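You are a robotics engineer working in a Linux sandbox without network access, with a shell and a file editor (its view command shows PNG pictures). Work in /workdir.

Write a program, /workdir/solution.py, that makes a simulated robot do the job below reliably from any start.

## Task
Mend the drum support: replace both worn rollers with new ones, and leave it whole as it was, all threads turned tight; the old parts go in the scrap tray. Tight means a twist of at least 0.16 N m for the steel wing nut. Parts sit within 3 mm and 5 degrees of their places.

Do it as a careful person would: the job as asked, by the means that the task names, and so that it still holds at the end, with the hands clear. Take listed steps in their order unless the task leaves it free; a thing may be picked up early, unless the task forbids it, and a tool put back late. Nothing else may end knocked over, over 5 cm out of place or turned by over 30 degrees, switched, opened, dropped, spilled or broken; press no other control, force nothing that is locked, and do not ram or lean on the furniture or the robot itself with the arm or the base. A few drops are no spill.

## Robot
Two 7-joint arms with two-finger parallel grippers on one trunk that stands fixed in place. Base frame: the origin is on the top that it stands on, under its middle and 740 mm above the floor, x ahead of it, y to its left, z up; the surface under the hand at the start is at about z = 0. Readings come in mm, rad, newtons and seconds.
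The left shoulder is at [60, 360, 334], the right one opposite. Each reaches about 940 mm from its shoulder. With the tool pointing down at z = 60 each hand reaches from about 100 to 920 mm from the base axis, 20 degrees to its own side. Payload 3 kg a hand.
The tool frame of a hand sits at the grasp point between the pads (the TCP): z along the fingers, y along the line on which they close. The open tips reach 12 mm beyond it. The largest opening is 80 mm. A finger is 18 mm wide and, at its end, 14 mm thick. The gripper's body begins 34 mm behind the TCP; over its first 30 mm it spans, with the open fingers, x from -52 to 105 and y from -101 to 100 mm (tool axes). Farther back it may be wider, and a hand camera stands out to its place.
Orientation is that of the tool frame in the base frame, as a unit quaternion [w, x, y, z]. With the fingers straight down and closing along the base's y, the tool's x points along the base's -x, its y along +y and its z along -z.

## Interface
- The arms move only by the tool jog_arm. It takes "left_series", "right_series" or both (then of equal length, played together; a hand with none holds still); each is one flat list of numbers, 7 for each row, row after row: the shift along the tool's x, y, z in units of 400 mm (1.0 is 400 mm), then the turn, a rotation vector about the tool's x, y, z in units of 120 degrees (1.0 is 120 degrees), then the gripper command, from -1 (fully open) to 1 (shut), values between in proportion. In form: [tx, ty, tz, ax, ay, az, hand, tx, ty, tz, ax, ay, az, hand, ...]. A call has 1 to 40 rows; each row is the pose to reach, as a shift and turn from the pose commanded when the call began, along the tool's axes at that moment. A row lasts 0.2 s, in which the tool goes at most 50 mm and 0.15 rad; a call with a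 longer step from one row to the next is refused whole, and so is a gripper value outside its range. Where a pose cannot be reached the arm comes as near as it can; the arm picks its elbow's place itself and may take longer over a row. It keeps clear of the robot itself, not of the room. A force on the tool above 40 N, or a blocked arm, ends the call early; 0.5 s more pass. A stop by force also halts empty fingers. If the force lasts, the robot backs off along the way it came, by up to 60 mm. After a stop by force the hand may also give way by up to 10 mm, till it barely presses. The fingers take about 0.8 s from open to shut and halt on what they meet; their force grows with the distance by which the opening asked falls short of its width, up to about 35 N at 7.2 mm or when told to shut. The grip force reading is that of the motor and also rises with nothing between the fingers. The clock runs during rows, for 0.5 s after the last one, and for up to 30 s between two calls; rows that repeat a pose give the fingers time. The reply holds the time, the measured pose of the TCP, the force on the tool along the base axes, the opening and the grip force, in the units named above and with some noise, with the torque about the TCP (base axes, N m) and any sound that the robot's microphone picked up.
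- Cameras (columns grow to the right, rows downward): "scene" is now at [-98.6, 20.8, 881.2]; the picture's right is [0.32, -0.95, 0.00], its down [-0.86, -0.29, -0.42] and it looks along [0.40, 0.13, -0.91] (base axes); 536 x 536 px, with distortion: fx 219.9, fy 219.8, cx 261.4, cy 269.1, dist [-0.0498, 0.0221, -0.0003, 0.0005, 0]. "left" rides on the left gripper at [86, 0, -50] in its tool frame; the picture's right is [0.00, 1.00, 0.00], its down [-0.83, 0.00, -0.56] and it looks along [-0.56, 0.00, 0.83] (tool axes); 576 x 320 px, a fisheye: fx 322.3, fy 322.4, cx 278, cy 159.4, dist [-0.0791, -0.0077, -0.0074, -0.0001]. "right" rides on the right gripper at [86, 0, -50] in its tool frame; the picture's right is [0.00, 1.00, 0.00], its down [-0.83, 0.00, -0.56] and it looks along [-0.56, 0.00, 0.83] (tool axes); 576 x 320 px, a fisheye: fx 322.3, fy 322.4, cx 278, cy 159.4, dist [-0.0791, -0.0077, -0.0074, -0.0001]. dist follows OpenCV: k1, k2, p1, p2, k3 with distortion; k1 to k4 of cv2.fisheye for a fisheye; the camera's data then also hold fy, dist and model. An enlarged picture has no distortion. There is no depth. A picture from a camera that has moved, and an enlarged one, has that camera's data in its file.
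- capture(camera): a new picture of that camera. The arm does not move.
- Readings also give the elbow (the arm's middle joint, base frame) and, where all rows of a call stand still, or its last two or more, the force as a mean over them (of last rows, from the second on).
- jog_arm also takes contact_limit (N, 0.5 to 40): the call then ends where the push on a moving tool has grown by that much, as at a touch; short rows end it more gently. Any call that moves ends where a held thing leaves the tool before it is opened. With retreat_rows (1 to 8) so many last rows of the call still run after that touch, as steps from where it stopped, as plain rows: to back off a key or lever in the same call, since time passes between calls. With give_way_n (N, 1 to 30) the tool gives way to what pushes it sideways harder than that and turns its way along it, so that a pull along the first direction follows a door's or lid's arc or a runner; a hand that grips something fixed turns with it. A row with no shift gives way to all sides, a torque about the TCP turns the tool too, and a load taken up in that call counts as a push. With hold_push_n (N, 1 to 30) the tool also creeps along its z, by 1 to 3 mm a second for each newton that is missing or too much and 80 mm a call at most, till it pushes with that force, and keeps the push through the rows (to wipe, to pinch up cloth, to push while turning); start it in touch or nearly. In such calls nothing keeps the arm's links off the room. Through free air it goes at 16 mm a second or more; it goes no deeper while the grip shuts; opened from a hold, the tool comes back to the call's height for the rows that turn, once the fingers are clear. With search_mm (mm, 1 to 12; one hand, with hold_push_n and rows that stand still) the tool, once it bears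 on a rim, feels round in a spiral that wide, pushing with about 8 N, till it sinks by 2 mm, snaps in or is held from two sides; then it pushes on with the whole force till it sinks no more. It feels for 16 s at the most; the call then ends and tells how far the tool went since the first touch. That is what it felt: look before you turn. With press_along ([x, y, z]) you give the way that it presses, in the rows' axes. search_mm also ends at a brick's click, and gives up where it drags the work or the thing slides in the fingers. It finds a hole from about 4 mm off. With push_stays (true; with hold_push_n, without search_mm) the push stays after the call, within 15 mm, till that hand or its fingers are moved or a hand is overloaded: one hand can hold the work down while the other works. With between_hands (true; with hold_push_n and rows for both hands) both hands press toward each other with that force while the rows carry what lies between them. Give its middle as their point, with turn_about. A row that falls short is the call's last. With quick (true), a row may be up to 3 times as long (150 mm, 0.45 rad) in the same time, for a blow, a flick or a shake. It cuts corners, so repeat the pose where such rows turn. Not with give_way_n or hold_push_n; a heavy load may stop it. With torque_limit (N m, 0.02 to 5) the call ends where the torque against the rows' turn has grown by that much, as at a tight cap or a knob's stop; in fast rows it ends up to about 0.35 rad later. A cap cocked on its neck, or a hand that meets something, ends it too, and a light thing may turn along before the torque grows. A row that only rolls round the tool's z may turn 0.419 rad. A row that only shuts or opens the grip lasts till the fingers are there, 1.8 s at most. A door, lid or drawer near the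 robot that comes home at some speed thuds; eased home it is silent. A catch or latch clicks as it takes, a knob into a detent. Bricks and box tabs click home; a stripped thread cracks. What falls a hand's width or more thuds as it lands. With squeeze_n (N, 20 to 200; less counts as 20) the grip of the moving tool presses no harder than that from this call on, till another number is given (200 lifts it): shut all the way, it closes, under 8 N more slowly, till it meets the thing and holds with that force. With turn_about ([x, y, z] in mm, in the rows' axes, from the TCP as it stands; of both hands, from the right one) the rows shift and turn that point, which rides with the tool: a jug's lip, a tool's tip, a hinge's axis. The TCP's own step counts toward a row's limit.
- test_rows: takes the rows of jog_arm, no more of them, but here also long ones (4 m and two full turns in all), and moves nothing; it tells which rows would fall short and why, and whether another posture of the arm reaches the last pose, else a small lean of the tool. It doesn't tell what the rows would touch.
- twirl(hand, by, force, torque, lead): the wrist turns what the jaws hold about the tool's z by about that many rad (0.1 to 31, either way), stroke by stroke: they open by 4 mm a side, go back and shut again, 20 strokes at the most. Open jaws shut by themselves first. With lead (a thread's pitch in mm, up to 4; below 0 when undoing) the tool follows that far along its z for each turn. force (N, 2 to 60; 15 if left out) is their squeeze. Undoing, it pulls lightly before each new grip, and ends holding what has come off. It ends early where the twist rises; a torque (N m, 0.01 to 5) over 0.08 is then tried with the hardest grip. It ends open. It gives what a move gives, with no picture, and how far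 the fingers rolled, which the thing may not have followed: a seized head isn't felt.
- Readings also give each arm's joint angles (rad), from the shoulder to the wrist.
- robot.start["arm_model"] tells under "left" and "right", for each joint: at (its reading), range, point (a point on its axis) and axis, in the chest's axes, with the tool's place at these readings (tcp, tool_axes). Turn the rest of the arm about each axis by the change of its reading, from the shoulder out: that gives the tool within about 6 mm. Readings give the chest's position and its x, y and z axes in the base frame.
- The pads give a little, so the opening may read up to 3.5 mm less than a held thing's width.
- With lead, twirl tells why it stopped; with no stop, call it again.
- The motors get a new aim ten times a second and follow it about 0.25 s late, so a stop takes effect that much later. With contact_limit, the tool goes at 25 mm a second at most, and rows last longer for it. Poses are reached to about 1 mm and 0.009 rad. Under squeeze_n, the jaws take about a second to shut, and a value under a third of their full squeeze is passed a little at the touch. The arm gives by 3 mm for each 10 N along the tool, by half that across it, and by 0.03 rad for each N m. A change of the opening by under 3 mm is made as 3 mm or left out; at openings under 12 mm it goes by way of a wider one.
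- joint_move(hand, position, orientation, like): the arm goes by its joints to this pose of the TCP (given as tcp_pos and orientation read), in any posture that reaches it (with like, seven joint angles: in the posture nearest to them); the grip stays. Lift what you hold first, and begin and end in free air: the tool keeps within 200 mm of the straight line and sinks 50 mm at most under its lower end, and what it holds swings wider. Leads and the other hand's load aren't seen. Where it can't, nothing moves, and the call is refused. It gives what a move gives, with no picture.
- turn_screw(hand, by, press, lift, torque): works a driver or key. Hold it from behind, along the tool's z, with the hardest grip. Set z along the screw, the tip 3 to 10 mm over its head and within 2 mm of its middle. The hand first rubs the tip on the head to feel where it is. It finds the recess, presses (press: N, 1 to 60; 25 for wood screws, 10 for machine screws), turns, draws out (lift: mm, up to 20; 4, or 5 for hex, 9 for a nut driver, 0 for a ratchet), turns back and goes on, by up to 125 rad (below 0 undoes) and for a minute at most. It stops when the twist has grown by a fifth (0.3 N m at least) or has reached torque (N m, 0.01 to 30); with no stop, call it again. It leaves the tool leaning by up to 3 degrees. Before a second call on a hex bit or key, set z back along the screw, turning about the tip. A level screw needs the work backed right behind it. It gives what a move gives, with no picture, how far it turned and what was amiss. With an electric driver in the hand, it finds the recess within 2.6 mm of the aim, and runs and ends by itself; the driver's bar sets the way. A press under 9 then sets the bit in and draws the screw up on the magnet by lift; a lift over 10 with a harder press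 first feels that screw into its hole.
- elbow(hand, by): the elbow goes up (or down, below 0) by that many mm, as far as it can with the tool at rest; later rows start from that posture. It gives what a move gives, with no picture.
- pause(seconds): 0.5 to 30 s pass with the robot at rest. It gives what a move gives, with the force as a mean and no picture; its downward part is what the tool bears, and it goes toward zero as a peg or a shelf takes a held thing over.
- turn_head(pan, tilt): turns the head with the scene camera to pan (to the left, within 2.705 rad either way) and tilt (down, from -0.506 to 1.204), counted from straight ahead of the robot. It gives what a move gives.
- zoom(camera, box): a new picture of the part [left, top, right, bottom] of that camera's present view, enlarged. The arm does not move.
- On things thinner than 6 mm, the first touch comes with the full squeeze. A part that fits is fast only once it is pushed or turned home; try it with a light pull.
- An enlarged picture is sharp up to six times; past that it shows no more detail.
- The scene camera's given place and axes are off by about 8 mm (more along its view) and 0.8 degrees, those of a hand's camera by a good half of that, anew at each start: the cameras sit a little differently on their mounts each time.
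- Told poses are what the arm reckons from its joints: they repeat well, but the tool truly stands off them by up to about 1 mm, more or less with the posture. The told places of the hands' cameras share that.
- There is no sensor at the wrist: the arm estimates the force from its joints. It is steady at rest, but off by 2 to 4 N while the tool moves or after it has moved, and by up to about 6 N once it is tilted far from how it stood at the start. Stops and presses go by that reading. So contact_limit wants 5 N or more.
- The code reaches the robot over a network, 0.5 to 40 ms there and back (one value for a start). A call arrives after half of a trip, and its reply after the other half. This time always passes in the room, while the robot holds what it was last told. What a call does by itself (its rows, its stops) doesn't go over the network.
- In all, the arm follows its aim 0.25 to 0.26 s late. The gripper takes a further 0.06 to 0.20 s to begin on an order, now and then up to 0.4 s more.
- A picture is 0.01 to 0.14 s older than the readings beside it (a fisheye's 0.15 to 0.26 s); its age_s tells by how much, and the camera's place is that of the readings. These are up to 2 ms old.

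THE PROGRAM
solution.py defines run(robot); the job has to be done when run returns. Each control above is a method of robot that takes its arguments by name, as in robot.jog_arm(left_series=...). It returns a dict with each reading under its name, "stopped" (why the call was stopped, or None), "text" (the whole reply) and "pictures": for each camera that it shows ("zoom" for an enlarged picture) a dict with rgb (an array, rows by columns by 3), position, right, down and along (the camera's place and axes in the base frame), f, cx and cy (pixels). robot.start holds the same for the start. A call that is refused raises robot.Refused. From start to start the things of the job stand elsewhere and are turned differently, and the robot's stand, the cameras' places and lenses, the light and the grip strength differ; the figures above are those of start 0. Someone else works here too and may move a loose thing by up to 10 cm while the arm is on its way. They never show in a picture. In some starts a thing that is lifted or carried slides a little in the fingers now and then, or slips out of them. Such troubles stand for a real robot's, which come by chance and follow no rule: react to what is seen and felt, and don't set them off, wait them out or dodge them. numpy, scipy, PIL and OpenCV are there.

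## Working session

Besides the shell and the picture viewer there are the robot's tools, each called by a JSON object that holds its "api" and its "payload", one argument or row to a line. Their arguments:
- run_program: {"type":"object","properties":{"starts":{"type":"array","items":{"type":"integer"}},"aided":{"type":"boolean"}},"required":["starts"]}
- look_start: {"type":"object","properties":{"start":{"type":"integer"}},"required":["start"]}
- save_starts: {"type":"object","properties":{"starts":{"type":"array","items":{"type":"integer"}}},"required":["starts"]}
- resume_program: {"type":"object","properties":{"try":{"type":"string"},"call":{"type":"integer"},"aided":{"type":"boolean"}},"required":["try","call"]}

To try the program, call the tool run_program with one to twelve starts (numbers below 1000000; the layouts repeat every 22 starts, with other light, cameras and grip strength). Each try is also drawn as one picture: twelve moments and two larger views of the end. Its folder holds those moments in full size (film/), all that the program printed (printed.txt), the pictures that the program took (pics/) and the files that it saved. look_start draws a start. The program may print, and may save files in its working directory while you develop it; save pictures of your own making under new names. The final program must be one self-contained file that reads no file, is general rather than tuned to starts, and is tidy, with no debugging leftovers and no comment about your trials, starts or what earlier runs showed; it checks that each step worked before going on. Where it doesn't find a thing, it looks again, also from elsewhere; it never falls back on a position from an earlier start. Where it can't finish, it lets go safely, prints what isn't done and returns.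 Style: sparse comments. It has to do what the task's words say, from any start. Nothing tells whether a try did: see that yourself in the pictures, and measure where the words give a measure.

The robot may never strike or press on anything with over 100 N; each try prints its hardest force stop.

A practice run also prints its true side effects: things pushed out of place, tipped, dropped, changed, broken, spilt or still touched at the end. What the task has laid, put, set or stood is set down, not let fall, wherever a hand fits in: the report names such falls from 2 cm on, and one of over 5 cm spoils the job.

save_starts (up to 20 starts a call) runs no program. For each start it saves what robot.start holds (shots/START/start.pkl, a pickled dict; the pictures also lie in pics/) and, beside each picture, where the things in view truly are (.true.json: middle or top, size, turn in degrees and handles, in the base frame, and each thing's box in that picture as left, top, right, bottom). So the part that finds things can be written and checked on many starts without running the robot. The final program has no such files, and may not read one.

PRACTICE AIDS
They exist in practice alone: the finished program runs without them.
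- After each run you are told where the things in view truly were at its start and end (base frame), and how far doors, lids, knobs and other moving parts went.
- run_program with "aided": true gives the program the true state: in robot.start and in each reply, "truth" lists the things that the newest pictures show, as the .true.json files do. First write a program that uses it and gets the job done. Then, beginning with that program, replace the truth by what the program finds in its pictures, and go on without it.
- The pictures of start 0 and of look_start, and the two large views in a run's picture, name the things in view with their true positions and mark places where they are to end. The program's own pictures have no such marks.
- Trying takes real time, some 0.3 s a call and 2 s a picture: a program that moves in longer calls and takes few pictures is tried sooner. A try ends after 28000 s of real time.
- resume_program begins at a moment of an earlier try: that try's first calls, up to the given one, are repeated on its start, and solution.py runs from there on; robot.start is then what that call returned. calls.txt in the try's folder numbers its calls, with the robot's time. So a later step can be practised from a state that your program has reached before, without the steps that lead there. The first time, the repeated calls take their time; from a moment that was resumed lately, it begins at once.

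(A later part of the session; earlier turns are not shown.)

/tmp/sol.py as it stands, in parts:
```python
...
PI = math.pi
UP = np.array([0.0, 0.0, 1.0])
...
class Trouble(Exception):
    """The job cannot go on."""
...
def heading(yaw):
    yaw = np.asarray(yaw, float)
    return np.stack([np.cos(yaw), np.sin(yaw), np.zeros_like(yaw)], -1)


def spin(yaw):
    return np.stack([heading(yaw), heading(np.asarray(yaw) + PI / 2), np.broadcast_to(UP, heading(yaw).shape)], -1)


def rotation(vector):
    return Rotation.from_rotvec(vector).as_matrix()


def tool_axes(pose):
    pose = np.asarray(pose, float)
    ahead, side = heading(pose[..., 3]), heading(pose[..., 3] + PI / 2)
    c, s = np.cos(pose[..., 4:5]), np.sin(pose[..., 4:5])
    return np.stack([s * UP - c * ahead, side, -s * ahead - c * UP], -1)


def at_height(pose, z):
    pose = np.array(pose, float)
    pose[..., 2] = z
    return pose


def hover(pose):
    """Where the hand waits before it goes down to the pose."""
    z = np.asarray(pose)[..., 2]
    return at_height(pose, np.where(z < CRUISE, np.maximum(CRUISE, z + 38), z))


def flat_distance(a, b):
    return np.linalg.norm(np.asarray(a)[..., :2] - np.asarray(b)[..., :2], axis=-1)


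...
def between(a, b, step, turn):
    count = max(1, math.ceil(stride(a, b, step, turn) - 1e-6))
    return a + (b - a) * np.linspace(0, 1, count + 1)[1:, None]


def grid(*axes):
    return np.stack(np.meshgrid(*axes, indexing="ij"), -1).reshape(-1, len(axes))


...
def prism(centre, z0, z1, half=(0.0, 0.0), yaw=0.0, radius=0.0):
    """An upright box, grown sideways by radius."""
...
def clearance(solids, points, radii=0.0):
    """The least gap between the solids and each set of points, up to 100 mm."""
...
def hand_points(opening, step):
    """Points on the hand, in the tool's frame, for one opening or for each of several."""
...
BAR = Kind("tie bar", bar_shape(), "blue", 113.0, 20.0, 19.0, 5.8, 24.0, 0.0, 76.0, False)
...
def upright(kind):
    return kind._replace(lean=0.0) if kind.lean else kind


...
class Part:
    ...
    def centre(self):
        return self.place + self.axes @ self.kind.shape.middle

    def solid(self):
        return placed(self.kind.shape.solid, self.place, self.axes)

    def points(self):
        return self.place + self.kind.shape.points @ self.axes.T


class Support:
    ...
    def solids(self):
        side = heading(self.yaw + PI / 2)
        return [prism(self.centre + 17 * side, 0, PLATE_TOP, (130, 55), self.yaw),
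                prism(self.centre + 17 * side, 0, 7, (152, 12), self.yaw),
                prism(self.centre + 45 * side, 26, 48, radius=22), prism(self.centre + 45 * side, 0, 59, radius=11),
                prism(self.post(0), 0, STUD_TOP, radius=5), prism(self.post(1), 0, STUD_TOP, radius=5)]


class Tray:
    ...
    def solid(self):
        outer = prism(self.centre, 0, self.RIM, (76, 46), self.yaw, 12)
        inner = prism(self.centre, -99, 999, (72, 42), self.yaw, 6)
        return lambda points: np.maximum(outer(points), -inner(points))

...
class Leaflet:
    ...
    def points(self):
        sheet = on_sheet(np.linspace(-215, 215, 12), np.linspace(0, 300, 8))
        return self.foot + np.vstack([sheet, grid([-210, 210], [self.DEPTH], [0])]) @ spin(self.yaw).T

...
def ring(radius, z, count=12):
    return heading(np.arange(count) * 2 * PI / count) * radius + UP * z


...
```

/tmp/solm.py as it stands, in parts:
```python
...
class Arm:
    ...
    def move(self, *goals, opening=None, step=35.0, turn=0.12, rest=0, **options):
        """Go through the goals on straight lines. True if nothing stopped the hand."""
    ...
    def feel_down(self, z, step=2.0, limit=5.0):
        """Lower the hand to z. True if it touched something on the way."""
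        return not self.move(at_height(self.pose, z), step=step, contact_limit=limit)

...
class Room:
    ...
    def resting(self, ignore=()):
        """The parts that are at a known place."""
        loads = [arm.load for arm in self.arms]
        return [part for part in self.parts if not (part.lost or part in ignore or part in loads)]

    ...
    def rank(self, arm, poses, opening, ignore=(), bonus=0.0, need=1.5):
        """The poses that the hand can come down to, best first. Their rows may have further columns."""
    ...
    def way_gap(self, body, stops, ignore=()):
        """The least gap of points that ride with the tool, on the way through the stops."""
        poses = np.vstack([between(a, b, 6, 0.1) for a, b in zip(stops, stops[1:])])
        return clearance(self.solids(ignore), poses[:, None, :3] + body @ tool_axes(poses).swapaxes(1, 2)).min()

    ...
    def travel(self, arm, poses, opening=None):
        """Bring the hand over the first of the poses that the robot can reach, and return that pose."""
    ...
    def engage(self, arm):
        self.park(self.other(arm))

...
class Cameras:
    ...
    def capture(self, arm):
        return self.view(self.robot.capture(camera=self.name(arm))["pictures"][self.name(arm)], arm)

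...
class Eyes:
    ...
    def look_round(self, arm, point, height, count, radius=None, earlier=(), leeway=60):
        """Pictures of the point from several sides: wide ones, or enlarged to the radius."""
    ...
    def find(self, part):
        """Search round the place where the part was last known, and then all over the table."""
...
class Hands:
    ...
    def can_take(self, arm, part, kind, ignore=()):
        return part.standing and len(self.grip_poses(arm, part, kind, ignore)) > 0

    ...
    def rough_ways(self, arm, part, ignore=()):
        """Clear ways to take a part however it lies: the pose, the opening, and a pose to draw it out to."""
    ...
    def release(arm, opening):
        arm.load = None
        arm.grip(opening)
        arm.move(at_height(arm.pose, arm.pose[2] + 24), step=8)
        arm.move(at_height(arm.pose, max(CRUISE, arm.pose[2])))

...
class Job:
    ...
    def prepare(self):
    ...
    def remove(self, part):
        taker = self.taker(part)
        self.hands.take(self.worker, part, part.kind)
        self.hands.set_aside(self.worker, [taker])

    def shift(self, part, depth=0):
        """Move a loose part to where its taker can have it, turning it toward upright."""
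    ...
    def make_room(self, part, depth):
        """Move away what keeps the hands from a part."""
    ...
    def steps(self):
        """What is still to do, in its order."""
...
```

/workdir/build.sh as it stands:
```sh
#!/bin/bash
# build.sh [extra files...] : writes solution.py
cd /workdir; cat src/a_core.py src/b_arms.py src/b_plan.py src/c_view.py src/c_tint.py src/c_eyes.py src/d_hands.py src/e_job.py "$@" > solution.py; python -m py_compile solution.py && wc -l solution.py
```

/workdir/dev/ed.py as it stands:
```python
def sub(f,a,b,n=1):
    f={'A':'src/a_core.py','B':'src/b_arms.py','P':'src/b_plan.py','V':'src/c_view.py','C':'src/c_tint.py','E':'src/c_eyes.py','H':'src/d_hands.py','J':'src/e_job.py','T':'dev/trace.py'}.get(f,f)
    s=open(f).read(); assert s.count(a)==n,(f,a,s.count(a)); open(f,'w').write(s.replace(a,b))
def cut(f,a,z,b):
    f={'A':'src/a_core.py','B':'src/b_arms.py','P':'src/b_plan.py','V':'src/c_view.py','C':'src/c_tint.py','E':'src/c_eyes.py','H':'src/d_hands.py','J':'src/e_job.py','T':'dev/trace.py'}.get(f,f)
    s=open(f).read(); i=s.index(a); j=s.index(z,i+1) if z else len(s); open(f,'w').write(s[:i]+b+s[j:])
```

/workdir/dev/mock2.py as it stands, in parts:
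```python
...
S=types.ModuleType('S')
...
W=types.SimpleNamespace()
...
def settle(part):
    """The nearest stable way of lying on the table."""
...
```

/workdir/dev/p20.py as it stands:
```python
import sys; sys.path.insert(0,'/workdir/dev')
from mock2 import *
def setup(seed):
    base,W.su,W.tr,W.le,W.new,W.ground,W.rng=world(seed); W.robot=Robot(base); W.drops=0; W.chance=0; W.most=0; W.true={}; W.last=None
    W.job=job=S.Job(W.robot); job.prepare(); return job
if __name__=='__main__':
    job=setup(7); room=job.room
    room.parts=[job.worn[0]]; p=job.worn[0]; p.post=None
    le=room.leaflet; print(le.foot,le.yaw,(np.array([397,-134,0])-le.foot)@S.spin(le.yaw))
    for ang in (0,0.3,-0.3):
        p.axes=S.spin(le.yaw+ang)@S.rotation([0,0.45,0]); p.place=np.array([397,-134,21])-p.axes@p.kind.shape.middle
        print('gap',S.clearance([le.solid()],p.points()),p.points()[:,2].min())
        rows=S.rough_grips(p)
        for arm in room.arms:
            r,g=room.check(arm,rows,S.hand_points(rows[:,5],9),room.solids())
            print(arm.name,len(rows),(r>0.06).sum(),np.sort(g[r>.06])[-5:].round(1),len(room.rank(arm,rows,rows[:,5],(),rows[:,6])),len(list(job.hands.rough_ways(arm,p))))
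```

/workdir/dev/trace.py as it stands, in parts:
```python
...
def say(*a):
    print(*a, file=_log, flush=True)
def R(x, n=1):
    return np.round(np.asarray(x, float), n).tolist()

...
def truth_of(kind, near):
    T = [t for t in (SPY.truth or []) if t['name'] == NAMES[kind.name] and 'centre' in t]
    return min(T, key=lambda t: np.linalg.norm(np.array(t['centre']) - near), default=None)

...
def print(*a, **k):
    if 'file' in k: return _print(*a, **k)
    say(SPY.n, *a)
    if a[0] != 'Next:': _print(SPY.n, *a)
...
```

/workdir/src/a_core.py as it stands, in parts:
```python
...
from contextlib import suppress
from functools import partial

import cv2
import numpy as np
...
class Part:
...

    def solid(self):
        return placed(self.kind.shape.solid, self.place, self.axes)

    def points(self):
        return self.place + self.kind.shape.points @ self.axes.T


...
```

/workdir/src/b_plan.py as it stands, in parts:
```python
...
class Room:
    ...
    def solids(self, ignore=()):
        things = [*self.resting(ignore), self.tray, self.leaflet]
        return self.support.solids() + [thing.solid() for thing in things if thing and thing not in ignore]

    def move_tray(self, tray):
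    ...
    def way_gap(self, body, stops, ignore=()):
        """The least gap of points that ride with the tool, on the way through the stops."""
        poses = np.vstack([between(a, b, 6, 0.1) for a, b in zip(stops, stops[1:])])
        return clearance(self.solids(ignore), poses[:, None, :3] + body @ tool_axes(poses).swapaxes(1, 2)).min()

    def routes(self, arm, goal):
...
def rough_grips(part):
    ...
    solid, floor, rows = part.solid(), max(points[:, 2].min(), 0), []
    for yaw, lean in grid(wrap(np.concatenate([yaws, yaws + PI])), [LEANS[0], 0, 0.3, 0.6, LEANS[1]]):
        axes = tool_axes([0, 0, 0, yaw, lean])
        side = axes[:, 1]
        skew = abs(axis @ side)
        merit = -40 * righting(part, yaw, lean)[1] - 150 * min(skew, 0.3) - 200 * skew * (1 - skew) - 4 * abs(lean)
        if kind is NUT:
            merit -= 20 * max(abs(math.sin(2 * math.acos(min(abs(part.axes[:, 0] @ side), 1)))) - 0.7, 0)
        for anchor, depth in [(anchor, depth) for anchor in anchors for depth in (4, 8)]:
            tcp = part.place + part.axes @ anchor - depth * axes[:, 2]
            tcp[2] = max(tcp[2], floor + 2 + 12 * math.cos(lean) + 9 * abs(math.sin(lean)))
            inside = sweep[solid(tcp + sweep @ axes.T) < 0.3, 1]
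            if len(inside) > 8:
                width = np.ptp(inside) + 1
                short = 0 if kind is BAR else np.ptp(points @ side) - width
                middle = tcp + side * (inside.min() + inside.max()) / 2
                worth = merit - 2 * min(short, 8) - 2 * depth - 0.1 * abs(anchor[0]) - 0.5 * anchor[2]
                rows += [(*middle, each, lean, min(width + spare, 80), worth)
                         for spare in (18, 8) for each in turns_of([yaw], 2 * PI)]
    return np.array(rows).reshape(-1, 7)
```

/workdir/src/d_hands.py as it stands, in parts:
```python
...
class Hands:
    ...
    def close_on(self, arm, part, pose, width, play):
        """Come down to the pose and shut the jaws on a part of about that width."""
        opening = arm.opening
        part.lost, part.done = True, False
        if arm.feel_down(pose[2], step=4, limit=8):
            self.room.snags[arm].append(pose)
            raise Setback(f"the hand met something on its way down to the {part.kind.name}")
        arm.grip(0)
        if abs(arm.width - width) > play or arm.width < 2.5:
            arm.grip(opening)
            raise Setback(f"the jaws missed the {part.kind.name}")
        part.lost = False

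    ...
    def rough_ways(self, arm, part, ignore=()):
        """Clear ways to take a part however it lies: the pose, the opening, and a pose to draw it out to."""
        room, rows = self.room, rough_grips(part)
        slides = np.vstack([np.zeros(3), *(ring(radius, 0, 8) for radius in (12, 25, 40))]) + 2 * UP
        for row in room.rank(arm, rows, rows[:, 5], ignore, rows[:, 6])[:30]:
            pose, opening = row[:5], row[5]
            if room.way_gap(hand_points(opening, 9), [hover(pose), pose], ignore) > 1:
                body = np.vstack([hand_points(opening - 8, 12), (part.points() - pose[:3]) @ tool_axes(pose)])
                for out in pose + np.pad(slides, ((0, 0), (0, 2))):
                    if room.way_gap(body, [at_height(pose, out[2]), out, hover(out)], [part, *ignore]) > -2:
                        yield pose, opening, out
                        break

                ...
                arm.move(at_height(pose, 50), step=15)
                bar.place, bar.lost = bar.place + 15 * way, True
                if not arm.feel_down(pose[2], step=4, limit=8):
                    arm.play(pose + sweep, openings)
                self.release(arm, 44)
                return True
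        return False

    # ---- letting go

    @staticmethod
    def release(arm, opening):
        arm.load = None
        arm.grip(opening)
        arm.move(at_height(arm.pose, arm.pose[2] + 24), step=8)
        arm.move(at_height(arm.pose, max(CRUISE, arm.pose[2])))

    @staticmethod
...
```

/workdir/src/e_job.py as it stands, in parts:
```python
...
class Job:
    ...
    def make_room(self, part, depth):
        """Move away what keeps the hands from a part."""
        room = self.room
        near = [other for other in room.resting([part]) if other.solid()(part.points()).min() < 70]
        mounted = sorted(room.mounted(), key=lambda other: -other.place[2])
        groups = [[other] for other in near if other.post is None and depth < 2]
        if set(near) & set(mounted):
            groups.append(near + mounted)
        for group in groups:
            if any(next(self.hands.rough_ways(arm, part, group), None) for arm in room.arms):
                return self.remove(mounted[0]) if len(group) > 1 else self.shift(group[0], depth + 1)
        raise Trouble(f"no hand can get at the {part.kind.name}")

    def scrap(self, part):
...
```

```bash
cd /workdir; cat > dev/p21.py <<'EOF'
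"""Parts that have come to rest against something: is there a plan to take them?"""
import sys; sys.path.insert(0,'/workdir/dev')
from p20 import *
def true_leaflet(le):
    back=S.heading(le.yaw+np.pi/2); front=UP*math.sin(le.SLOPE)-back*math.cos(le.SLOPE)
    box=S.prism(le.foot+back*le.DEPTH/2,0,le.HEIGHT,(le.WIDTH/2,le.DEPTH/2),le.yaw)
    return lambda p:np.maximum(box(p),(p-le.foot)@front)
def study(seed,n=int(os.environ.get('N',8))):
    with contextlib.redirect_stdout(io.StringIO()): job=setup(seed)
    room,rng,out=job.room,np.random.default_rng(seed),[]
    allparts=room.parts
    for kind in (S.NUT,S.SLEEVE,S.WORN,S.BAR):
        mounted=[p for p in allparts if p.post is not None and p.kind.seat<kind.seat]
        things=dict(leaflet=[true_leaflet(room.leaflet)],tray=[S.prism(room.tray.centre,0,35,(76,46),room.tray.yaw,12)],support=room.support.solids()+[m.solid() for m in mounted],trunk=room.trunk)
        count=0
        while count<(n if kind is not S.BAR else n//2):
            p=S.Part(kind,room.support.centre+S.heading(rng.uniform(-3.2,3.2))*rng.uniform(60,300),rng.uniform(-3.2,3.2))
            tilt=rng.choice([0,0,126] if kind is S.BAR else [0,90,127] if kind is S.NUT else [0,90])
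            p.axes=p.axes@S.rotation([math.radians(tilt),0,0]); settle(p)
            gaps=lambda:{k:float(S.clearance(v,p.points())) for k,v in things.items()}
            if min(gaps().values())<2: continue
            d=S.heading(rng.uniform(-3.2,3.2)); run=0
            while run<(300 if kind.round else 80) and min(gaps().values())>0.6:
                s=max(min(gaps().values())*0.8,0.5); p.place+=d*s; run+=s
            g=gaps(); hit=min(g,key=g.get)
            if g[hit]>0.6 or W.ground[S.flat_distance(W.ground,p.centre).argmin(),3]<20: continue
            count+=1
            err=np.r_[rng.normal(size=2)*4,0] if hit in('leaflet','trunk') else np.r_[rng.normal(size=2)*1,0]
            p.place+=err; room.parts=mounted+[p]; H=job.hands
            how='plain' if any(H.can_take(a,p,k) for a in room.arms for k in (S.upright(kind),kind)) else 'rough' if any(next(H.rough_ways(a,p),None) for a in room.arms) else 'strip' if mounted and any(next(H.rough_ways(a,p,mounted),None) for a in room.arms) else 'NONE'
            rel=(p.centre-room.leaflet.foot)@S.spin(room.leaflet.yaw) if hit=='leaflet' else (p.centre-room.support.centre)@S.spin(room.support.yaw) if hit=='support' else (p.centre-room.tray.centre)@S.spin(room.tray.yaw) if hit=='tray' else p.centre
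            out.append((seed,kind.name,int(tilt),hit,how,np.round(rel[:2]).tolist(),p.place,p.axes))
    return out
if __name__=='__main__':
    import multiprocessing as mp
    with mp.Pool(2) as P: R=sum(P.map(study,[int(a) for a in sys.argv[1:]],1),[])
    pickle.dump(R,open('/tmp/contact.pkl','wb'))
    C=collections.defaultdict(collections.Counter)
    for r in R: C[r[3],r[1]][r[4]]+=1
    for k in sorted(C): print(k,dict(C[k]))
    for r in R:
        if r[4]=='NONE': print(r[:6])
EOF
time python dev/p21.py 0 1 4 7 12 14 16 21
```

```text
('leaflet', 'sleeve') {'NONE': 9, 'rough': 1}
('leaflet', 'tie bar') {'NONE': 2}
('leaflet', 'wing nut') {'NONE': 12, 'rough': 3}
('leaflet', 'worn roller') {'plain': 4, 'NONE': 5, 'rough': 1}
('support', 'sleeve') {'NONE': 16, 'plain': 1, 'rough': 11}
('support', 'tie bar') {'rough': 8, 'NONE': 5, 'plain': 7}
('support', 'wing nut') {'rough': 29, 'NONE': 2, 'strip': 1, 'plain': 1}
('support', 'worn roller') {'plain': 11, 'rough': 12}
('tray', 'sleeve') {'rough': 5, 'NONE': 5, 'strip': 1, 'plain': 1}
('tray', 'tie bar') {'rough': 2}
('tray', 'wing nut') {'rough': 4, 'strip': 1, 'NONE': 1}
('tray', 'worn roller') {'rough': 6, 'plain': 1}
('trunk', 'sleeve') {'NONE': 8, 'rough': 6}
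('trunk', 'tie bar') {'rough': 4, 'plain': 2, 'NONE': 2}
('trunk', 'wing nut') {'rough': 6, 'NONE': 4}
('trunk', 'worn roller') {'rough': 10, 'NONE': 13, 'plain': 1}
(0, 'wing nut', 90, 'leaflet', 'NONE', [126.0, -14.0])
(0, 'wing nut', 127, 'trunk', 'NONE', [142.0, 375.0])
(0, 'wing nut', 90, 'leaflet', 'NONE', [-214.0, -10.0])
(0, 'sleeve', 0, 'support', 'NONE', [-38.0, -48.0])
(0, 'sleeve', 0, 'support', 'NONE', [-24.0, -48.0])
(0, 'sleeve', 0, 'support', 'NONE', [56.0, 84.0])
(0, 'sleeve', 0, 'trunk', 'NONE', [147.0, 313.0])
(0, 'sleeve', 90, 'leaflet', 'NONE', [-150.0, -14.0])
(0, 'sleeve', 0, 'trunk', 'NONE', [134.0, 428.0])
(0, 'worn roller', 90, 'trunk', 'NONE', [161.0, 401.0])
(0, 'tie bar', 0, 'support', 'NONE', [-79.0, 95.0])
(0, 'tie bar', 0, 'leaflet', 'NONE', [131.0, -71.0])
(1, 'wing nut', 127, 'leaflet', 'NONE', [-173.0, -10.0])
(1, 'wing nut', 127, 'leaflet', 'NONE', [207.0, -17.0])
(1, 'wing nut', 127, 'leaflet', 'NONE', [152.0, -11.0])
(1, 'wing nut', 90, 'support', 'NONE', [142.0, 46.0])
(1, 'sleeve', 0, 'support', 'NONE', [-81.0, -49.0])
(1, 'sleeve', 0, 'trunk', 'NONE', [148.0, 419.0])
(1, 'sleeve', 0, 'trunk', 'NONE', [53.0, 21.0])
(1, 'worn roller', 0, 'trunk', 'NONE', [161.0, 348.0])
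(4, 'wing nut', 0, 'leaflet', 'NONE', [11.0, -16.0])
(4, 'sleeve', 0, 'support', 'NONE', [28.0, 80.0])
(4, 'sleeve', 0, 'support', 'NONE', [-87.0, -48.0])
(4, 'sleeve', 0, 'tray', 'NONE', [25.0, -68.0])
(4, 'worn roller', 0, 'trunk', 'NONE', [163.0, 324.0])
(4, 'worn roller', 90, 'trunk', 'NONE', [155.0, 372.0])
(4, 'worn roller', 90, 'trunk', 'NONE', [149.0, 383.0])
(4, 'worn roller', 90, 'trunk', 'NONE', [165.0, 328.0])
(4, 'tie bar', 126, 'support', 'NONE', [55.0, 111.0])
(7, 'wing nut', 127, 'leaflet', 'NONE', [-148.0, -24.0])
(7, 'wing nut', 0, 'tray', 'NONE', [-2.0, -69.0])
(7, 'wing nut', 90, 'leaflet', 'NONE', [66.0, -14.0])
(7, 'sleeve', 0, 'support', 'NONE', [-38.0, -48.0])
(7, 'sleeve', 90, 'leaflet', 'NONE', [-143.0, -7.0])
(7, 'sleeve', 0, 'tray', 'NONE', [-11.0, -69.0])
(7, 'sleeve', 0, 'trunk', 'NONE', [145.0, 295.0])
(7, 'sleeve', 0, 'trunk', 'NONE', [-8.0, 242.0])
(7, 'worn roller', 0, 'trunk', 'NONE', [166.0, 429.0])
(7, 'worn roller', 90, 'leaflet', 'NONE', [167.0, -9.0])
(7, 'worn roller', 0, 'trunk', 'NONE', [162.0, 363.0])
(7, 'tie bar', 0, 'trunk', 'NONE', [211.0, 410.0])
(12, 'wing nut', 0, 'leaflet', 'NONE', [-131.0, -8.0])
(12, 'wing nut', 127, 'trunk', 'NONE', [144.0, -417.0])
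(12, 'sleeve', 0, 'support', 'NONE', [-141.0, -9.0])
(12, 'sleeve', 0, 'support', 'NONE', [72.0, 82.0])
(12, 'sleeve', 0, 'tray', 'NONE', [-28.0, 69.0])
(12, 'sleeve', 0, 'trunk', 'NONE', [149.0, -371.0])
(12, 'sleeve', 0, 'support', 'NONE', [114.0, 83.0])
(12, 'sleeve', 0, 'tray', 'NONE', [24.0, 68.0])
(12, 'worn roller', 0, 'trunk', 'NONE', [165.0, -263.0])
(12, 'worn roller', 90, 'leaflet', 'NONE', [-145.0, -8.0])
(12, 'worn roller', 90, 'trunk', 'NONE', [160.0, -316.0])
(12, 'worn roller', 90, 'leaflet', 'NONE', [29.0, -14.0])
(12, 'tie bar', 0, 'leaflet', 'NONE', [219.0, -16.0])
(14, 'wing nut', 0, 'support', 'NONE', [-96.0, -52.0])
(14, 'sleeve', 0, 'support', 'NONE', [-9.0, 81.0])
(14, 'sleeve', 90, 'leaflet', 'NONE', [12.0, -9.0])
(14, 'sleeve', 90, 'trunk', 'NONE', [148.0, 452.0])
(14, 'sleeve', 0, 'support', 'NONE', [63.0, 83.0])
(14, 'sleeve', 90, 'leaflet', 'NONE', [174.0, -5.0])
(14, 'worn roller', 90, 'trunk', 'NONE', [169.0, 350.0])
(14, 'tie bar', 126, 'support', 'NONE', [93.0, -57.0])
(16, 'wing nut', 90, 'leaflet', 'NONE', [-4.0, -2.0])
(16, 'wing nut', 0, 'leaflet', 'NONE', [229.0, 30.0])
(16, 'sleeve', 90, 'leaflet', 'NONE', [80.0, -1.0])
(16, 'sleeve', 0, 'support', 'NONE', [20.0, 83.0])
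(16, 'sleeve', 0, 'support', 'NONE', [-80.0, -49.0])
(16, 'sleeve', 90, 'tray', 'NONE', [3.0, 70.0])
(16, 'sleeve', 90, 'leaflet', 'NONE', [57.0, -1.0])
(16, 'worn roller', 90, 'leaflet', 'NONE', [67.0, -19.0])
(16, 'worn roller', 90, 'trunk', 'NONE', [149.0, 379.0])
(16, 'worn roller', 0, 'trunk', 'NONE', [162.0, 415.0])
(16, 'tie bar', 126, 'trunk', 'NONE', [180.0, 323.0])
(21, 'wing nut', 0, 'leaflet', 'NONE', [122.0, -12.0])
(21, 'wing nut', 0, 'trunk', 'NONE', [153.0, -424.0])
(21, 'wing nut', 127, 'trunk', 'NONE', [155.0, -389.0])
(21, 'sleeve', 0, 'support', 'NONE', [-64.0, 83.0])
(21, 'sleeve', 90, 'leaflet', 'NONE', [213.0, -8.0])
(21, 'sleeve', 0, 'leaflet', 'NONE', [146.0, -8.0])
(21, 'sleeve', 0, 'leaflet', 'NONE', [-54.0, -11.0])
(21, 'sleeve', 90, 'support', 'NONE', [72.0, 83.0])
(21, 'worn roller', 90, 'leaflet', 'NONE', [-224.0, -3.0])
(21, 'tie bar', 126, 'support', 'NONE', [106.0, -54.0])
(21, 'tie bar', 0, 'support', 'NONE', [68.0, 90.0])
real	1m48.265s
user	3m11.702s
sys	0m17.847s
```

```bash
cd /workdir; cat dev/drops.py; ls dev; grep -h -A12 "slipped out\|is slipping" runs/0{39,40,44,46}*/trace.txt | grep -h "inspect.*True" | head -60
```

```text
# ================================================================ practice: let go of carried parts on purpose
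DROP_CHANCE, DROP_MOST, DROP_KINDS = 0.3, 5, None
_play, _drops = Arm.play, []
def _dropping_play(self, poses, openings, **options):
    poses = np.array(poses, float)
    rng = _STATE.setdefault('rng', np.random.default_rng(int(abs(SPY.start['left_tcp_pos'][0]) * 10) + 1))
    part = self.load
    rising = part and poses[-1, 2] > self.pose[2] + 15
    going = part and np.linalg.norm(poses[-1, :2] - self.pose[:2]) > 60
    if (rising or going) and not options and np.all(np.array(openings) == 0) and len(_drops) < DROP_MOST \
            and (DROP_KINDS is None or part.kind.name in DROP_KINDS) and rng.random() < DROP_CHANCE / 2:
        k = int(rng.integers(max(1, len(poses) // 3), len(poses) + 1)) if rising else int(rng.integers(1, min(len(poses), 6) + 1))
        _drops.append(part)
        wide = min(80, self.width + 8)
        say('  DROP', SPY.n, part.kind.name, R(poses[k - 1], 0))
        self.load = None
        _play(self, [*poses[:k], poses[k - 1]], [0] * (k - 1) + [wide] * 2)
        self.load = part
        jog = self.robot.jog_arm
        self.robot.jog_arm = lambda **kw: dict(jog(**kw), stopped='stopped in row 1: the held thing left the tool')
        try:
            return _play(self, [poses[k - 1]], 0)
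        finally:
            del self.robot.jog_arm
    return _play(self, poses, openings, **options)
Arm.play = _dropping_play
bar2.py
barfit.py
cal.py
cast.py
col.py
col2.py
drops.py
e1.py
e10.py
e11.py
e12.py
e13.py
e14.py
e15.py
e16.py
e2.py
e3.py
e4.py
e5.py
e6.py
e7.py
e8.py
e9.py
ed.py
fing.py
flip.py
flip2.py
kin.py
lg.py
lg2.py
lib0.py
look1.py
m3.py
meas1.py
meas2.py
meas3.py
mock.py
mock2.py
near.py
old_t_eyes.py
p14.py
p15.py
p20.py
p21.py
pv.py
rep.py
shapefit.py
surv.py
sus.py
sus2.py
t1.py
t2.py
trace.py
tv.py
  inspect 336 True [215.1, 47.6, 15.0] tilt 0 err [0.1, -1.4, 0.0] true tilt 0 post None
  inspect 426 True [508.4, 223.5, 9.9] tilt 90 err [0.4, -1.5, -0.1] true tilt 90 post None
  inspect 458 True [244.1, -18.5, 9.0] tilt 0 err [0.1, -1.5, 0.0] true tilt 0 post None
  inspect 517 True [386.5, 445.7, -5.9] tilt 179 err [0.5, -0.3, -15.9] true tilt 0 post None
  inspect 538 True [386.4, 445.5, 10.0] tilt 0 err [0.4, -0.5, 0.0] true tilt 0 post None
  inspect 316 True [502.1, 331.8, 9.0] tilt 0 err [-0.9, -0.2, 0.0] true tilt 0 post None
  inspect 701 True [562.0, 414.1, 11.0] tilt 0 err [-1.0, 0.1, -0.0] true tilt 0 post None
  inspect 731 True [513.1, 411.2, 9.0] tilt 128 err [-0.9, 0.2, 1.0] true tilt 127 post None
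  inspect 292 True [448.8, -286.9, 43.0] tilt 0 err [-0.2, -0.9, 0.0] true tilt 0 post 1
  inspect 393 True [334.2, -16.3, 15.0] tilt 0 err [-0.8, -0.3, 0.0] true tilt 0 post None
  inspect 599 True [522.2, -429.2, 10.1] tilt 90 err [0.2, -0.2, 0.1] true tilt 90 post None
  inspect 327 True [386.0, 24.2, 15.0] tilt 0 err [-1.0, -0.8, 0.0] true tilt 0 post None
  inspect 362 True [384.6, 25.9, 15.0] tilt 0 err [-0.4, -1.1, 0.0] true tilt 0 post None
  inspect 130 True [398.6, 225.0, 95.0] tilt 27 err [-0.4, 0.0, -0.0] true tilt 27 post None
  inspect 564 True [502.8, 205.0, 10.2] tilt 91 err [-0.2, -1.0, 0.2] true tilt 90 post None
  inspect 267 True [405.9, 243.0, 43.2] tilt 0 err [-0.1, -1.0, 0.2] true tilt 0 post 0
  inspect 352 True [219.2, -52.3, 15.0] tilt 0 err [-0.8, -1.3, 0.0] true tilt 0 post None
  inspect 580 True [445.0, 485.2, 8.7] tilt 127 err [-0.0, -1.8, 0.7] true tilt 127 post None
```

```bash
cd /workdir; PYTHONPATH=dev python - <<'EOF'
from ed import *
sub('P','''        for anchor, depth in [(anchor, depth) for anchor in anchors for depth in (4, 8)]:
            tcp = part.place + part.axes @ anchor - depth * axes[:, 2]
''','''        for anchor, depth, aside in product(anchors, (4, 8), [0] if kind is BAR else [0, -5, 5]):
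            tcp = part.place + part.axes @ anchor - depth * axes[:, 2] + aside * heading(yaw)
''')
sub('P','''- 0.1 * abs(anchor[0]) - 0.5 * anchor[2]
''','''- 3 * abs(aside) - 0.1 * abs(anchor[0]) - 0.5 * anchor[2]
''')
sub('A','''from functools import partial
''','''from functools import partial
from itertools import product
''')
sub('P','''        """The least gap of points that ride with the tool, on the way through the stops."""
        poses = np.vstack([between(a, b, 6, 0.1) for a, b in zip(stops, stops[1:])])
        return clearance(self.solids(ignore), poses[:, None, :3] + body @ tool_axes(poses).swapaxes(1, 2)).min()
''','''        """The least gap of points that ride with the tool through the stops, not counting an overlap they start with."""
        poses = np.vstack([stops[0], *(between(a, b, 6, 0.1) for a, b in zip(stops, stops[1:]))])
        points = poses[:, None, :3] + body @ tool_axes(poses).swapaxes(1, 2)
        gaps = np.array([clearance([solid], points) for solid in self.solids(ignore)])
        return (gaps[:, 1:] - np.minimum(gaps[:, :1], 0)).min()
''')
sub('H','''                    if room.way_gap(body, [at_height(pose, out[2]), out, hover(out)], [part, *ignore]) > -2:
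''','''                    if room.way_gap(body, [at_height(pose, out[2]), out, hover(out)], [part, *ignore]) > -2:
''')
EOF
python dev/p20.py; time python dev/p21.py 0 1 4 7 12 14 16 21
```

```text
[520.06829019  71.55766688   0.        ] -2.1467549799530254 [239.42296004   8.7409765    0.        ]
gap -10.48304937450962 -0.584487505619034
left 2400 1320 [9.5 9.5 9.5 9.5 9.6] 91 30
right 2400 1284 [9.  9.  9.5 9.5 9.5] 42 30
gap -10.653571800493637 -0.584487505619034
left 2340 1322 [9.  9.  9.  9.1 9.1] 99 30
right 2340 1290 [8.  8.1 8.2 8.7 8.8] 50 30
gap -10.42580590302731 -0.584487505619034
left 2400 1312 [9.5 9.5 9.5 9.5 9.6] 86 30
right 2400 1284 [8.6 8.7 8.7 8.8 9.1] 40 30
('leaflet', 'sleeve') {'rough': 4, 'NONE': 6}
('leaflet', 'tie bar') {'rough': 1, 'NONE': 1}
('leaflet', 'wing nut') {'rough': 11, 'NONE': 4}
('leaflet', 'worn roller') {'plain': 4, 'rough': 6}
('support', 'sleeve') {'rough': 26, 'plain': 1, 'NONE': 1}
('support', 'tie bar') {'rough': 8, 'NONE': 5, 'plain': 7}
('support', 'wing nut') {'rough': 31, 'NONE': 1, 'plain': 1}
('support', 'worn roller') {'plain': 11, 'rough': 12}
('tray', 'sleeve') {'rough': 11, 'plain': 1}
('tray', 'tie bar') {'rough': 2}
('tray', 'wing nut') {'rough': 6}
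('tray', 'worn roller') {'rough': 6, 'plain': 1}
('trunk', 'sleeve') {'NONE': 5, 'rough': 9}
('trunk', 'tie bar') {'rough': 4, 'plain': 2, 'NONE': 2}
('trunk', 'wing nut') {'rough': 6, 'NONE': 4}
('trunk', 'worn roller') {'rough': 14, 'NONE': 9, 'plain': 1}
(0, 'wing nut', 127, 'trunk', 'NONE', [142.0, 375.0])
(0, 'sleeve', 0, 'trunk', 'NONE', [147.0, 313.0])
(0, 'sleeve', 0, 'trunk', 'NONE', [134.0, 428.0])
(0, 'worn roller', 90, 'trunk', 'NONE', [161.0, 401.0])
(0, 'tie bar', 0, 'support', 'NONE', [-79.0, 95.0])
(1, 'wing nut', 127, 'leaflet', 'NONE', [-173.0, -10.0])
(1, 'sleeve', 0, 'trunk', 'NONE', [148.0, 419.0])
(1, 'worn roller', 0, 'trunk', 'NONE', [161.0, 348.0])
(4, 'sleeve', 0, 'support', 'NONE', [28.0, 80.0])
(4, 'worn roller', 90, 'trunk', 'NONE', [155.0, 372.0])
(4, 'worn roller', 90, 'trunk', 'NONE', [149.0, 383.0])
(4, 'tie bar', 126, 'support', 'NONE', [55.0, 111.0])
(7, 'wing nut', 127, 'leaflet', 'NONE', [-148.0, -24.0])
(7, 'sleeve', 90, 'leaflet', 'NONE', [-143.0, -7.0])
(7, 'sleeve', 0, 'trunk', 'NONE', [145.0, 295.0])
(7, 'worn roller', 0, 'trunk', 'NONE', [162.0, 363.0])
(7, 'tie bar', 0, 'trunk', 'NONE', [211.0, 410.0])
(12, 'wing nut', 127, 'trunk', 'NONE', [144.0, -417.0])
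(12, 'sleeve', 0, 'trunk', 'NONE', [149.0, -371.0])
(12, 'worn roller', 0, 'trunk', 'NONE', [165.0, -263.0])
(12, 'tie bar', 0, 'leaflet', 'NONE', [219.0, -16.0])
(14, 'wing nut', 0, 'support', 'NONE', [-96.0, -52.0])
(14, 'sleeve', 90, 'leaflet', 'NONE', [12.0, -9.0])
(14, 'sleeve', 90, 'leaflet', 'NONE', [174.0, -5.0])
(14, 'worn roller', 90, 'trunk', 'NONE', [169.0, 350.0])
(14, 'tie bar', 126, 'support', 'NONE', [93.0, -57.0])
(16, 'wing nut', 90, 'leaflet', 'NONE', [-4.0, -2.0])
(16, 'wing nut', 0, 'leaflet', 'NONE', [229.0, 30.0])
(16, 'sleeve', 90, 'leaflet', 'NONE', [80.0, -1.0])
(16, 'sleeve', 90, 'leaflet', 'NONE', [57.0, -1.0])
(16, 'worn roller', 90, 'trunk', 'NONE', [149.0, 379.0])
(16, 'worn roller', 0, 'trunk', 'NONE', [162.0, 415.0])
(16, 'tie bar', 126, 'trunk', 'NONE', [180.0, 323.0])
(21, 'wing nut', 0, 'trunk', 'NONE', [153.0, -424.0])
(21, 'wing nut', 127, 'trunk', 'NONE', [155.0, -389.0])
(21, 'sleeve', 0, 'leaflet', 'NONE', [146.0, -8.0])
(21, 'tie bar', 126, 'support', 'NONE', [106.0, -54.0])
(21, 'tie bar', 0, 'support', 'NONE', [68.0, 90.0])
real	3m0.622s
user	5m5.763s
sys	0m45.124s
```

```bash
cd /workdir; PYTHONPATH=dev python - <<'EOF'
from ed import *
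sub('A','''    def solid(self):
        back = heading(self.yaw + PI / 2)
        box = prism(self.foot + back * self.DEPTH / 2, 0, self.HEIGHT, (self.WIDTH / 2, self.DEPTH / 2), self.yaw, 10)
        front = UP * math.sin(self.SLOPE) - back * math.cos(self.SLOPE)
        return lambda points: np.maximum(box(points), (points - self.foot) @ front - 10)
''','''    def solid(self, beside=()):
        """With a margin for doubt, which gives way to the parts that are seen to lie within it."""
        back = heading(self.yaw + PI / 2)
        box = prism(self.foot + back * self.DEPTH / 2, 0, self.HEIGHT, (self.WIDTH / 2, self.DEPTH / 2), self.yaw)
        front = UP * math.sin(self.SLOPE) - back * math.cos(self.SLOPE)

        def bare(points):
            return np.maximum(box(points), (points - self.foot) @ front)
        margin = max(-6, min([10, *(bare(part.points()).min() for part in beside)]))
        return lambda points: bare(points) - margin
''')
sub('P','''        things = [*self.resting(ignore), self.tray, self.leaflet]
        return self.support.solids() + [thing.solid() for thing in things if thing and thing not in ignore]
''','''        solids = self.support.solids() + [thing.solid() for thing in (*self.resting(ignore), self.tray) if thing]
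        return solids + [self.leaflet.solid(self.resting())] if self.leaflet else solids
''')
sub('H','''    # ---- letting go
''','''    def drag(self, arm, part):
        """Press the shut fingertips on a part that they cannot close on, and draw it into the open. True if tried."""
        room, points = self.room, part.points()
        pulls = ring(45, 0, 16)
        spaces = clearance(room.solids([part]) + room.trunk, points + pulls[:, None] + 2 * UP)
        top = points[points[:, 2] > points[:, 2].max() - 2].mean(0)
        yaw, lean, aside = grid(np.arange(-5.0, 5.0, PI / 24), [0, 0.3, 0.6], [0, -4, 4]).T
        poses = np.column_stack([top + heading(yaw) * aside[:, None], yaw, lean])
        poses[:, :3] -= 12 * tool_axes(poses)[..., 2]
        poses = room.rank(arm, poses, 0, [part], -25 * lean - np.abs(aside))
        for pull in np.pad(pulls[np.argsort(-spaces)][:(spaces > 10).sum()], ((0, 0), (0, 2))):
            for pose in poses[:10]:
                body = np.vstack([hand_points(0, 12), (points + 2 * UP - pose[:3]) @ tool_axes(pose)])
                if room.way_gap(body, [pose, pose + pull], [part]) > -2:
                    room.engage(arm)
                    room.travel(arm, [pose], 0)
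                    arm.move(at_height(pose, pose[2] + 20), step=15)
                    part.lost = True
                    if arm.feel_down(pose[2] - 12):
                        part.place = part.place + pull[:3]
                        down = (arm.aim_axes.T @ -UP).tolist()
                        arm.move(arm.pose + pull, step=3, hold_push_n=8, press_along=down)
                    self.release(arm, 0)
                    return True
        return False

    # ---- letting go
''')
sub('J','''            part.done = True
        else:
            self.make_room(part, depth)
''','''            part.done = True
        elif not self.make_room(part, depth) and not any(hands.drag(arm, part) for arm in arms):
            raise Trouble(f"no hand can get at the {part.kind.name}")
''')
sub('J','''        """Move away what keeps the hands from a part."""
''','''        """Move away what keeps the hands from a part. False if that would not help."""
''')
sub('J','''                return self.remove(mounted[0]) if len(group) > 1 else self.shift(group[0], depth + 1)
        raise Trouble(f"no hand can get at the {part.kind.name}")
''','''                if len(group) > 1:
                    self.remove(mounted[0])
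                else:
                    self.shift(group[0], depth + 1)
                return True
        return False
''')
EOF
grep -n "tray\b.*ignore\|ignore.*tray\|ignore.*leaflet" src/*.py
cat > dev/e17.py <<'EOF'

def experiment(robot):
    job = Job(robot); job.prepare(); room, hands, arm = job.room, job.hands, job.worker
    def truth(part):
        job.eyes.cameras.capture(arm); t = truth_of(part.kind, part.centre); return t and (t['centre'], t['tilt'], t['yaw'])
    def test(part):
        job.eyes.look_round(arm, part.centre, 150, 1); a = truth(part); before = part.centre.copy()
        r = hands.drag(arm, part); say('  force', arm.stopped)
        print('DRAG', part.kind.name, r, R(part.centre - before), a, truth(part))
        job.eyes.find(part)
    test(job.fittings[0][0])
    for _ in range(4):
        step = next(job.steps()); step.action()
    for i in (0, 2, 3):
        test(room.parts[i] if room.parts[i].post is None else room.parts[i + 1])
EOF
./build.sh dev/trace.py dev/e17.py
```

```text
src/b_plan.py:35:        solids = self.support.solids() + [thing.solid() for thing in (*self.resting(ignore), self.tray) if thing]
2323 solution.py
```

{"api": "run_program", "payload": {
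  "starts": [40,41],
  "aided": true
}}

```text
start 40: the program crashed; ended at 366 s after 224 calls; force stops 1, the hardest at 40 N; side effects: none; picture: runs/048_start40/film.png
truly, at the start (base frame, mm): new roller middle [163.0, 191.0, 15.0], turned -131.0 degrees; spacer sleeve middle [407.0, 244.0, 67.0], turned -135.0 degrees; new roller middle [164.0, -25.0, 15.0], turned 148.0 degrees; spacer sleeve middle [279.0, 117.0, 67.0], turned -135.0 degrees; tie bar middle [343.0, 180.0, 86.0], turned -135.0 degrees; idler pulley middle [375.0, 148.0, 37.0], turned -135.0 degrees; steel wing nut middle [407.0, 244.0, 92.0], turned -135.0 degrees; steel wing nut middle [279.0, 117.0, 92.0], turned -135.0 degrees; pulley clip middle [375.0, 148.0, 52.0], turned -135.0 degrees; worn roller middle [407.0, 244.0, 43.0], turned -135.0 degrees; worn roller middle [279.0, 117.0, 43.0], turned -135.0 degrees; drum scrap top [527.0, 429.0, 4.0], turned -99.0 degrees; drum support leaflet middle [594.0, 62.0, 133.0], turned -122.0 degrees; scrap tray middle [527.0, 429.0, 18.0], turned -99.0 degrees
truly, at the end (base frame, mm): new roller middle [163.0, 191.0, 15.0], turned -131.0 degrees; spacer sleeve middle [407.0, 244.0, 67.0], turned -135.0 degrees; new roller middle [164.0, -25.0, 15.0], turned 148.0 degrees; spacer sleeve middle [279.0, 117.0, 67.0], turned -135.0 degrees; tie bar middle [343.0, 180.0, 86.0], turned -135.0 degrees; idler pulley middle [375.0, 148.0, 37.0], turned -135.0 degrees; steel wing nut middle [265.0, -79.0, 11.0], turned 179.0 degrees; steel wing nut middle [279.0, 117.0, 101.0], turned -64.0 degrees; pulley clip middle [375.0, 148.0, 52.0], turned -135.0 degrees; worn roller middle [407.0, 244.0, 43.0], turned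 -135.0 degrees; worn roller middle [279.0, 117.0, 43.0], turned -135.0 degrees; drum scrap top [527.0, 429.0, 4.0], turned -99.0 degrees; drum support leaflet middle [594.0, 62.0, 133.0], turned -122.0 degrees; scrap tray middle [527.0, 429.0, 18.0], turned -99.0 degrees
65 DRAG new roller True [31.8, -31.8, 0.0] ([164.0, -25.0, 15.0], 0, 148.0) ([164.0, -25.0, 15.0], 0, 148.0)
Traceback (most recent call last):
  File "solution.py", line 2308, in run
    return (globals().get('experiment') or _run)(SPY)
           ~~~~~~~~~~~~~~~~~~~~~~~~~~~~~~~~~~~~~^^^^^
  File "solution.py", line 2321, in experiment
    step = next(job.steps()); step.action()
                              ~~~~~~~~~~~^^
  File "solution.py", line 2092, in remove
    self.hands.take(self.worker, part, part.kind)
    ~~~~~~~~~~~~~~~^^^^^^^^^^^^^^^^^^^^^^^^^^^^^^
  File "solution.py", line 1703, in take
    self.lift(arm)
    ~~~~~~~~~^^^^^
  File "solution.py", line 1688, in lift
    if not arm.move(clear, step=8 if part.post is not None else 15, **options):
           ~~~~~~~~^^^^^^^^^^^^^^^^^^^^^^^^^^^^^^^^^^^^^^^^^^^^^^^^^^^^^^^^^^^
  File "solution.py", line 561, in move
    if not self.play(rows[:count], self.opening if opening is None else opening, **options):
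           ~~~~~~~~~^^^^^^^^^^^^^^^^^^^^^^^^^^^^^^^^^^^^^^^^^^^^^^^^^^^^^^^^^^^^^^^^^^^^^^^
  File "solution.py", line 547, in play
    raise Setback(f"the {part.kind.name} slipped out of the {self.name} hand")
<run_path>.Setback: the wing nut slipped out of the left hand

start 41: the program ran to its end; ended at 592 s after 368 calls; force stops 0; side effects: none; picture: runs/048_start41/film.png
truly, at the start (base frame, mm): new roller middle [145.0, 79.0, 15.0], turned 96.0 degrees; spacer sleeve middle [407.0, 244.0, 67.0], turned -135.0 degrees; new roller middle [270.0, -87.0, 15.0], turned -70.0 degrees; spacer sleeve middle [279.0, 117.0, 67.0], turned -135.0 degrees; tie bar middle [343.0, 180.0, 86.0], turned -135.0 degrees; idler pulley middle [375.0, 148.0, 37.0], turned -135.0 degrees; steel wing nut middle [407.0, 244.0, 92.0], turned -135.0 degrees; steel wing nut middle [279.0, 117.0, 92.0], turned -135.0 degrees; pulley clip middle [375.0, 148.0, 52.0], turned -135.0 degrees; worn roller middle [407.0, 244.0, 43.0], turned -135.0 degrees; worn roller middle [279.0, 117.0, 43.0], turned -135.0 degrees; drum scrap top [598.0, 429.0, 4.0], turned -141.0 degrees; drum support leaflet middle [632.0, 41.0, 133.0], turned -119.0 degrees; scrap tray middle [598.0, 429.0, 18.0], turned -141.0 degrees
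truly, at the end (base frame, mm): new roller middle [145.0, 79.0, 15.0], turned 96.0 degrees; spacer sleeve middle [360.0, -44.0, 9.0], turned -112.0 degrees; new roller middle [263.0, -101.0, 15.0], turned -68.0 degrees; spacer sleeve middle [279.0, 117.0, 67.0], turned -135.0 degrees; tie bar middle [386.0, 498.0, 10.0], turned -134.0 degrees; idler pulley middle [375.0, 148.0, 37.0], turned -135.0 degrees; steel wing nut middle [470.0, 336.0, 11.0], turned -166.0 degrees; steel wing nut middle [199.0, -15.0, 11.0], turned -76.0 degrees; pulley clip middle [375.0, 148.0, 52.0], turned -135.0 degrees; worn roller middle [406.0, 244.0, 43.0], turned -135.0 degrees; worn roller middle [279.0, 117.0, 43.0], turned -135.0 degrees; drum scrap top [598.0, 429.0, 4.0], turned -141.0 degrees; drum support leaflet middle [632.0, 41.0, 133.0], turned -119.0 degrees
65 DRAG new roller True [-17.2, -41.6, 0.0] ([270.0, -87.0, 15.0], 0, -70.0) ([263.0, -101.0, 15.0], 0, -68.0)
270 DRAG wing nut True [31.8, -31.8, 0.0] ([439.0, 367.0, 11.0], 0, -166.0) ([470.0, 336.0, 11.0], 0, -166.0)
306 DRAG tie bar True [-41.6, 17.2, 0.0] ([424.0, 479.0, 10.0], 0, -135.0) ([386.0, 498.0, 10.0], 0, -134.0)
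345 DRAG sleeve True [0.0, -45.0, 0.0] ([359.0, 0.0, 9.0], 0, -112.0) ([360.0, -44.0, 9.0], 0, -112.0)
```

```bash
cd /workdir; cat runs/048_start40/trace.txt | tail -25; sed -n 55,66p runs/048_start40/calls.txt; grep -n "stop\|force" runs/048_start41/trace.txt; grep -h -B3 -A3 "force.*4[0-9]\|above 40\|stop .*force" runs/0{39,40,44,46}*/trace.txt | head -60
```

```text
  locate black 1.0 [159.0, 187.0] 0
  calibrate 30 [343.0, 180.3, 0.0] [-1.4, 2.3, -0.1] [-0.33, -0.48, -0.22] 0.72
  nut yaws [-0.0, -0.1]
  locate blue 0.92 [343.0, 181.0] 224
  locate red 0.94 [522.0, 432.0] 82
  locate -table 0.96 [514.0, 107.0] 239
  locate black 1.0 [160.0, -29.0] 0
  locate black 1.0 [158.0, 191.0] 0
  calibrate 47 [343.4, 181.1, 0.0] [2.8, -0.5, -3.3] [0.1, -0.13, -0.17] 0.71
  nut yaws [-0.0, 0.0]
  tray 51 True 0.63 [527.5, 429.5] 80.8
  stop 61 stopped in row 3 (left hand): the force on the tool passed its limit at 40 N (the readings are from after the stop); the commanded pose is now the mea
  force None
65 DRAG new roller True [31.8, -31.8, 0.0] ([164.0, -25.0, 15.0], 0, 148.0) ([164.0, -25.0, 15.0], 0, 148.0)
  examine 78 3 [189.0, -27.0, 20.0] credit 1.43 [165.0, -25.0, 13.0] tilt 1
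  examine 78 2 [45.0, -32.0, 20.0] credit 0.42 [16.0, -2.0, 32.0] tilt 45
  examine 78 2 [13.0, -59.0, 20.0] credit 0.34 [-7.0, -30.0, 31.0] tilt 42
  examine 78 3 [131.0, -16.0, 20.0] credit 1.42 [165.0, -25.0, 13.0] tilt 0
  examine 78 2 [349.0, -277.0, 20.0] credit 0.21 [330.0, -308.0, 27.0] tilt 90
  examine 90 3 [165.0, -25.0, 13.0] credit 2.02 [165.0, -25.0, 15.0] tilt 0
  inspect 90 True [164.8, -24.8, 15.0] tilt 0 err [0.8, 0.2, 0.0] true tilt 0 post None
  closed 96 left [407.05, 244.75, 95.5, 1.18, 0.0] 19.6
  lower 158 3.8
  closed 167 left [279.82, 117.42, 95.5, -1.96, 0.0] 19.6
  stop 224 stopped in row 5 (left hand): the held thing left the tool; the commanded pose is now the measured one
55 80.2 s capture
56 81.6 s elbow
57 81.7 s test_rows
58 86.2 s jog_arm
59 87.7 s jog_arm
60 90.6 s jog_arm
61 91.7 s jog_arm
62 92.5 s jog_arm
63 93.6 s jog_arm
64 94.5 s jog_arm
65 94.6 s capture
66 95.7 s elbow
27:  force None
43:  force None
54:  force None
59:  force None
  lower 340 28.7
  stop 341 stopped in row 3 (left hand): it sank and bears again, or is held from two sides; the commanded pose is now the measured one
342 Setback: the new roller is not safe in the hand: it has turned in the jaws
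  stop 343 stopped in row 2 (left hand): the force on the tool passed its limit at 44 N (the readings are from after the stop); the commanded pose is now the mea
  stop 344 stopped in row 2 (left hand): the force on the tool passed its limit at 59 N (the readings are from after the stop); the commanded pose is now the mea
  lower 345 65.0
348 Next: find the new roller
  examine 361 3 [330.0, 135.0, 35.0] credit 1.4 [314.0, 151.0, 42.0] tilt 1
--
  inspect 292 True [448.8, -286.9, 43.0] tilt 0 err [-0.2, -0.9, 0.0] true tilt 0 post 1
292 Next: take off the worn roller
  closed 297 right [447.21, -286.13, 51.02, 2.85, 0.66] 57.4
  stop 298 stopped in row 4 (right hand): the force on the tool passed its limit at 40 N (the readings are from after the stop); the commanded pose is now the me
298 Setback: the worn roller does not come up: stopped in row 4 (right hand): the force on the tool passed its limit at 40 N (the readings are from after the stop); the commanded pose is now the measured one
  lower 299 51.7
302 Next: find the worn roller
  examine 311 3 [451.0, -271.0, 35.0] credit 1.29 [449.0, -286.0, 42.0] tilt 0
```

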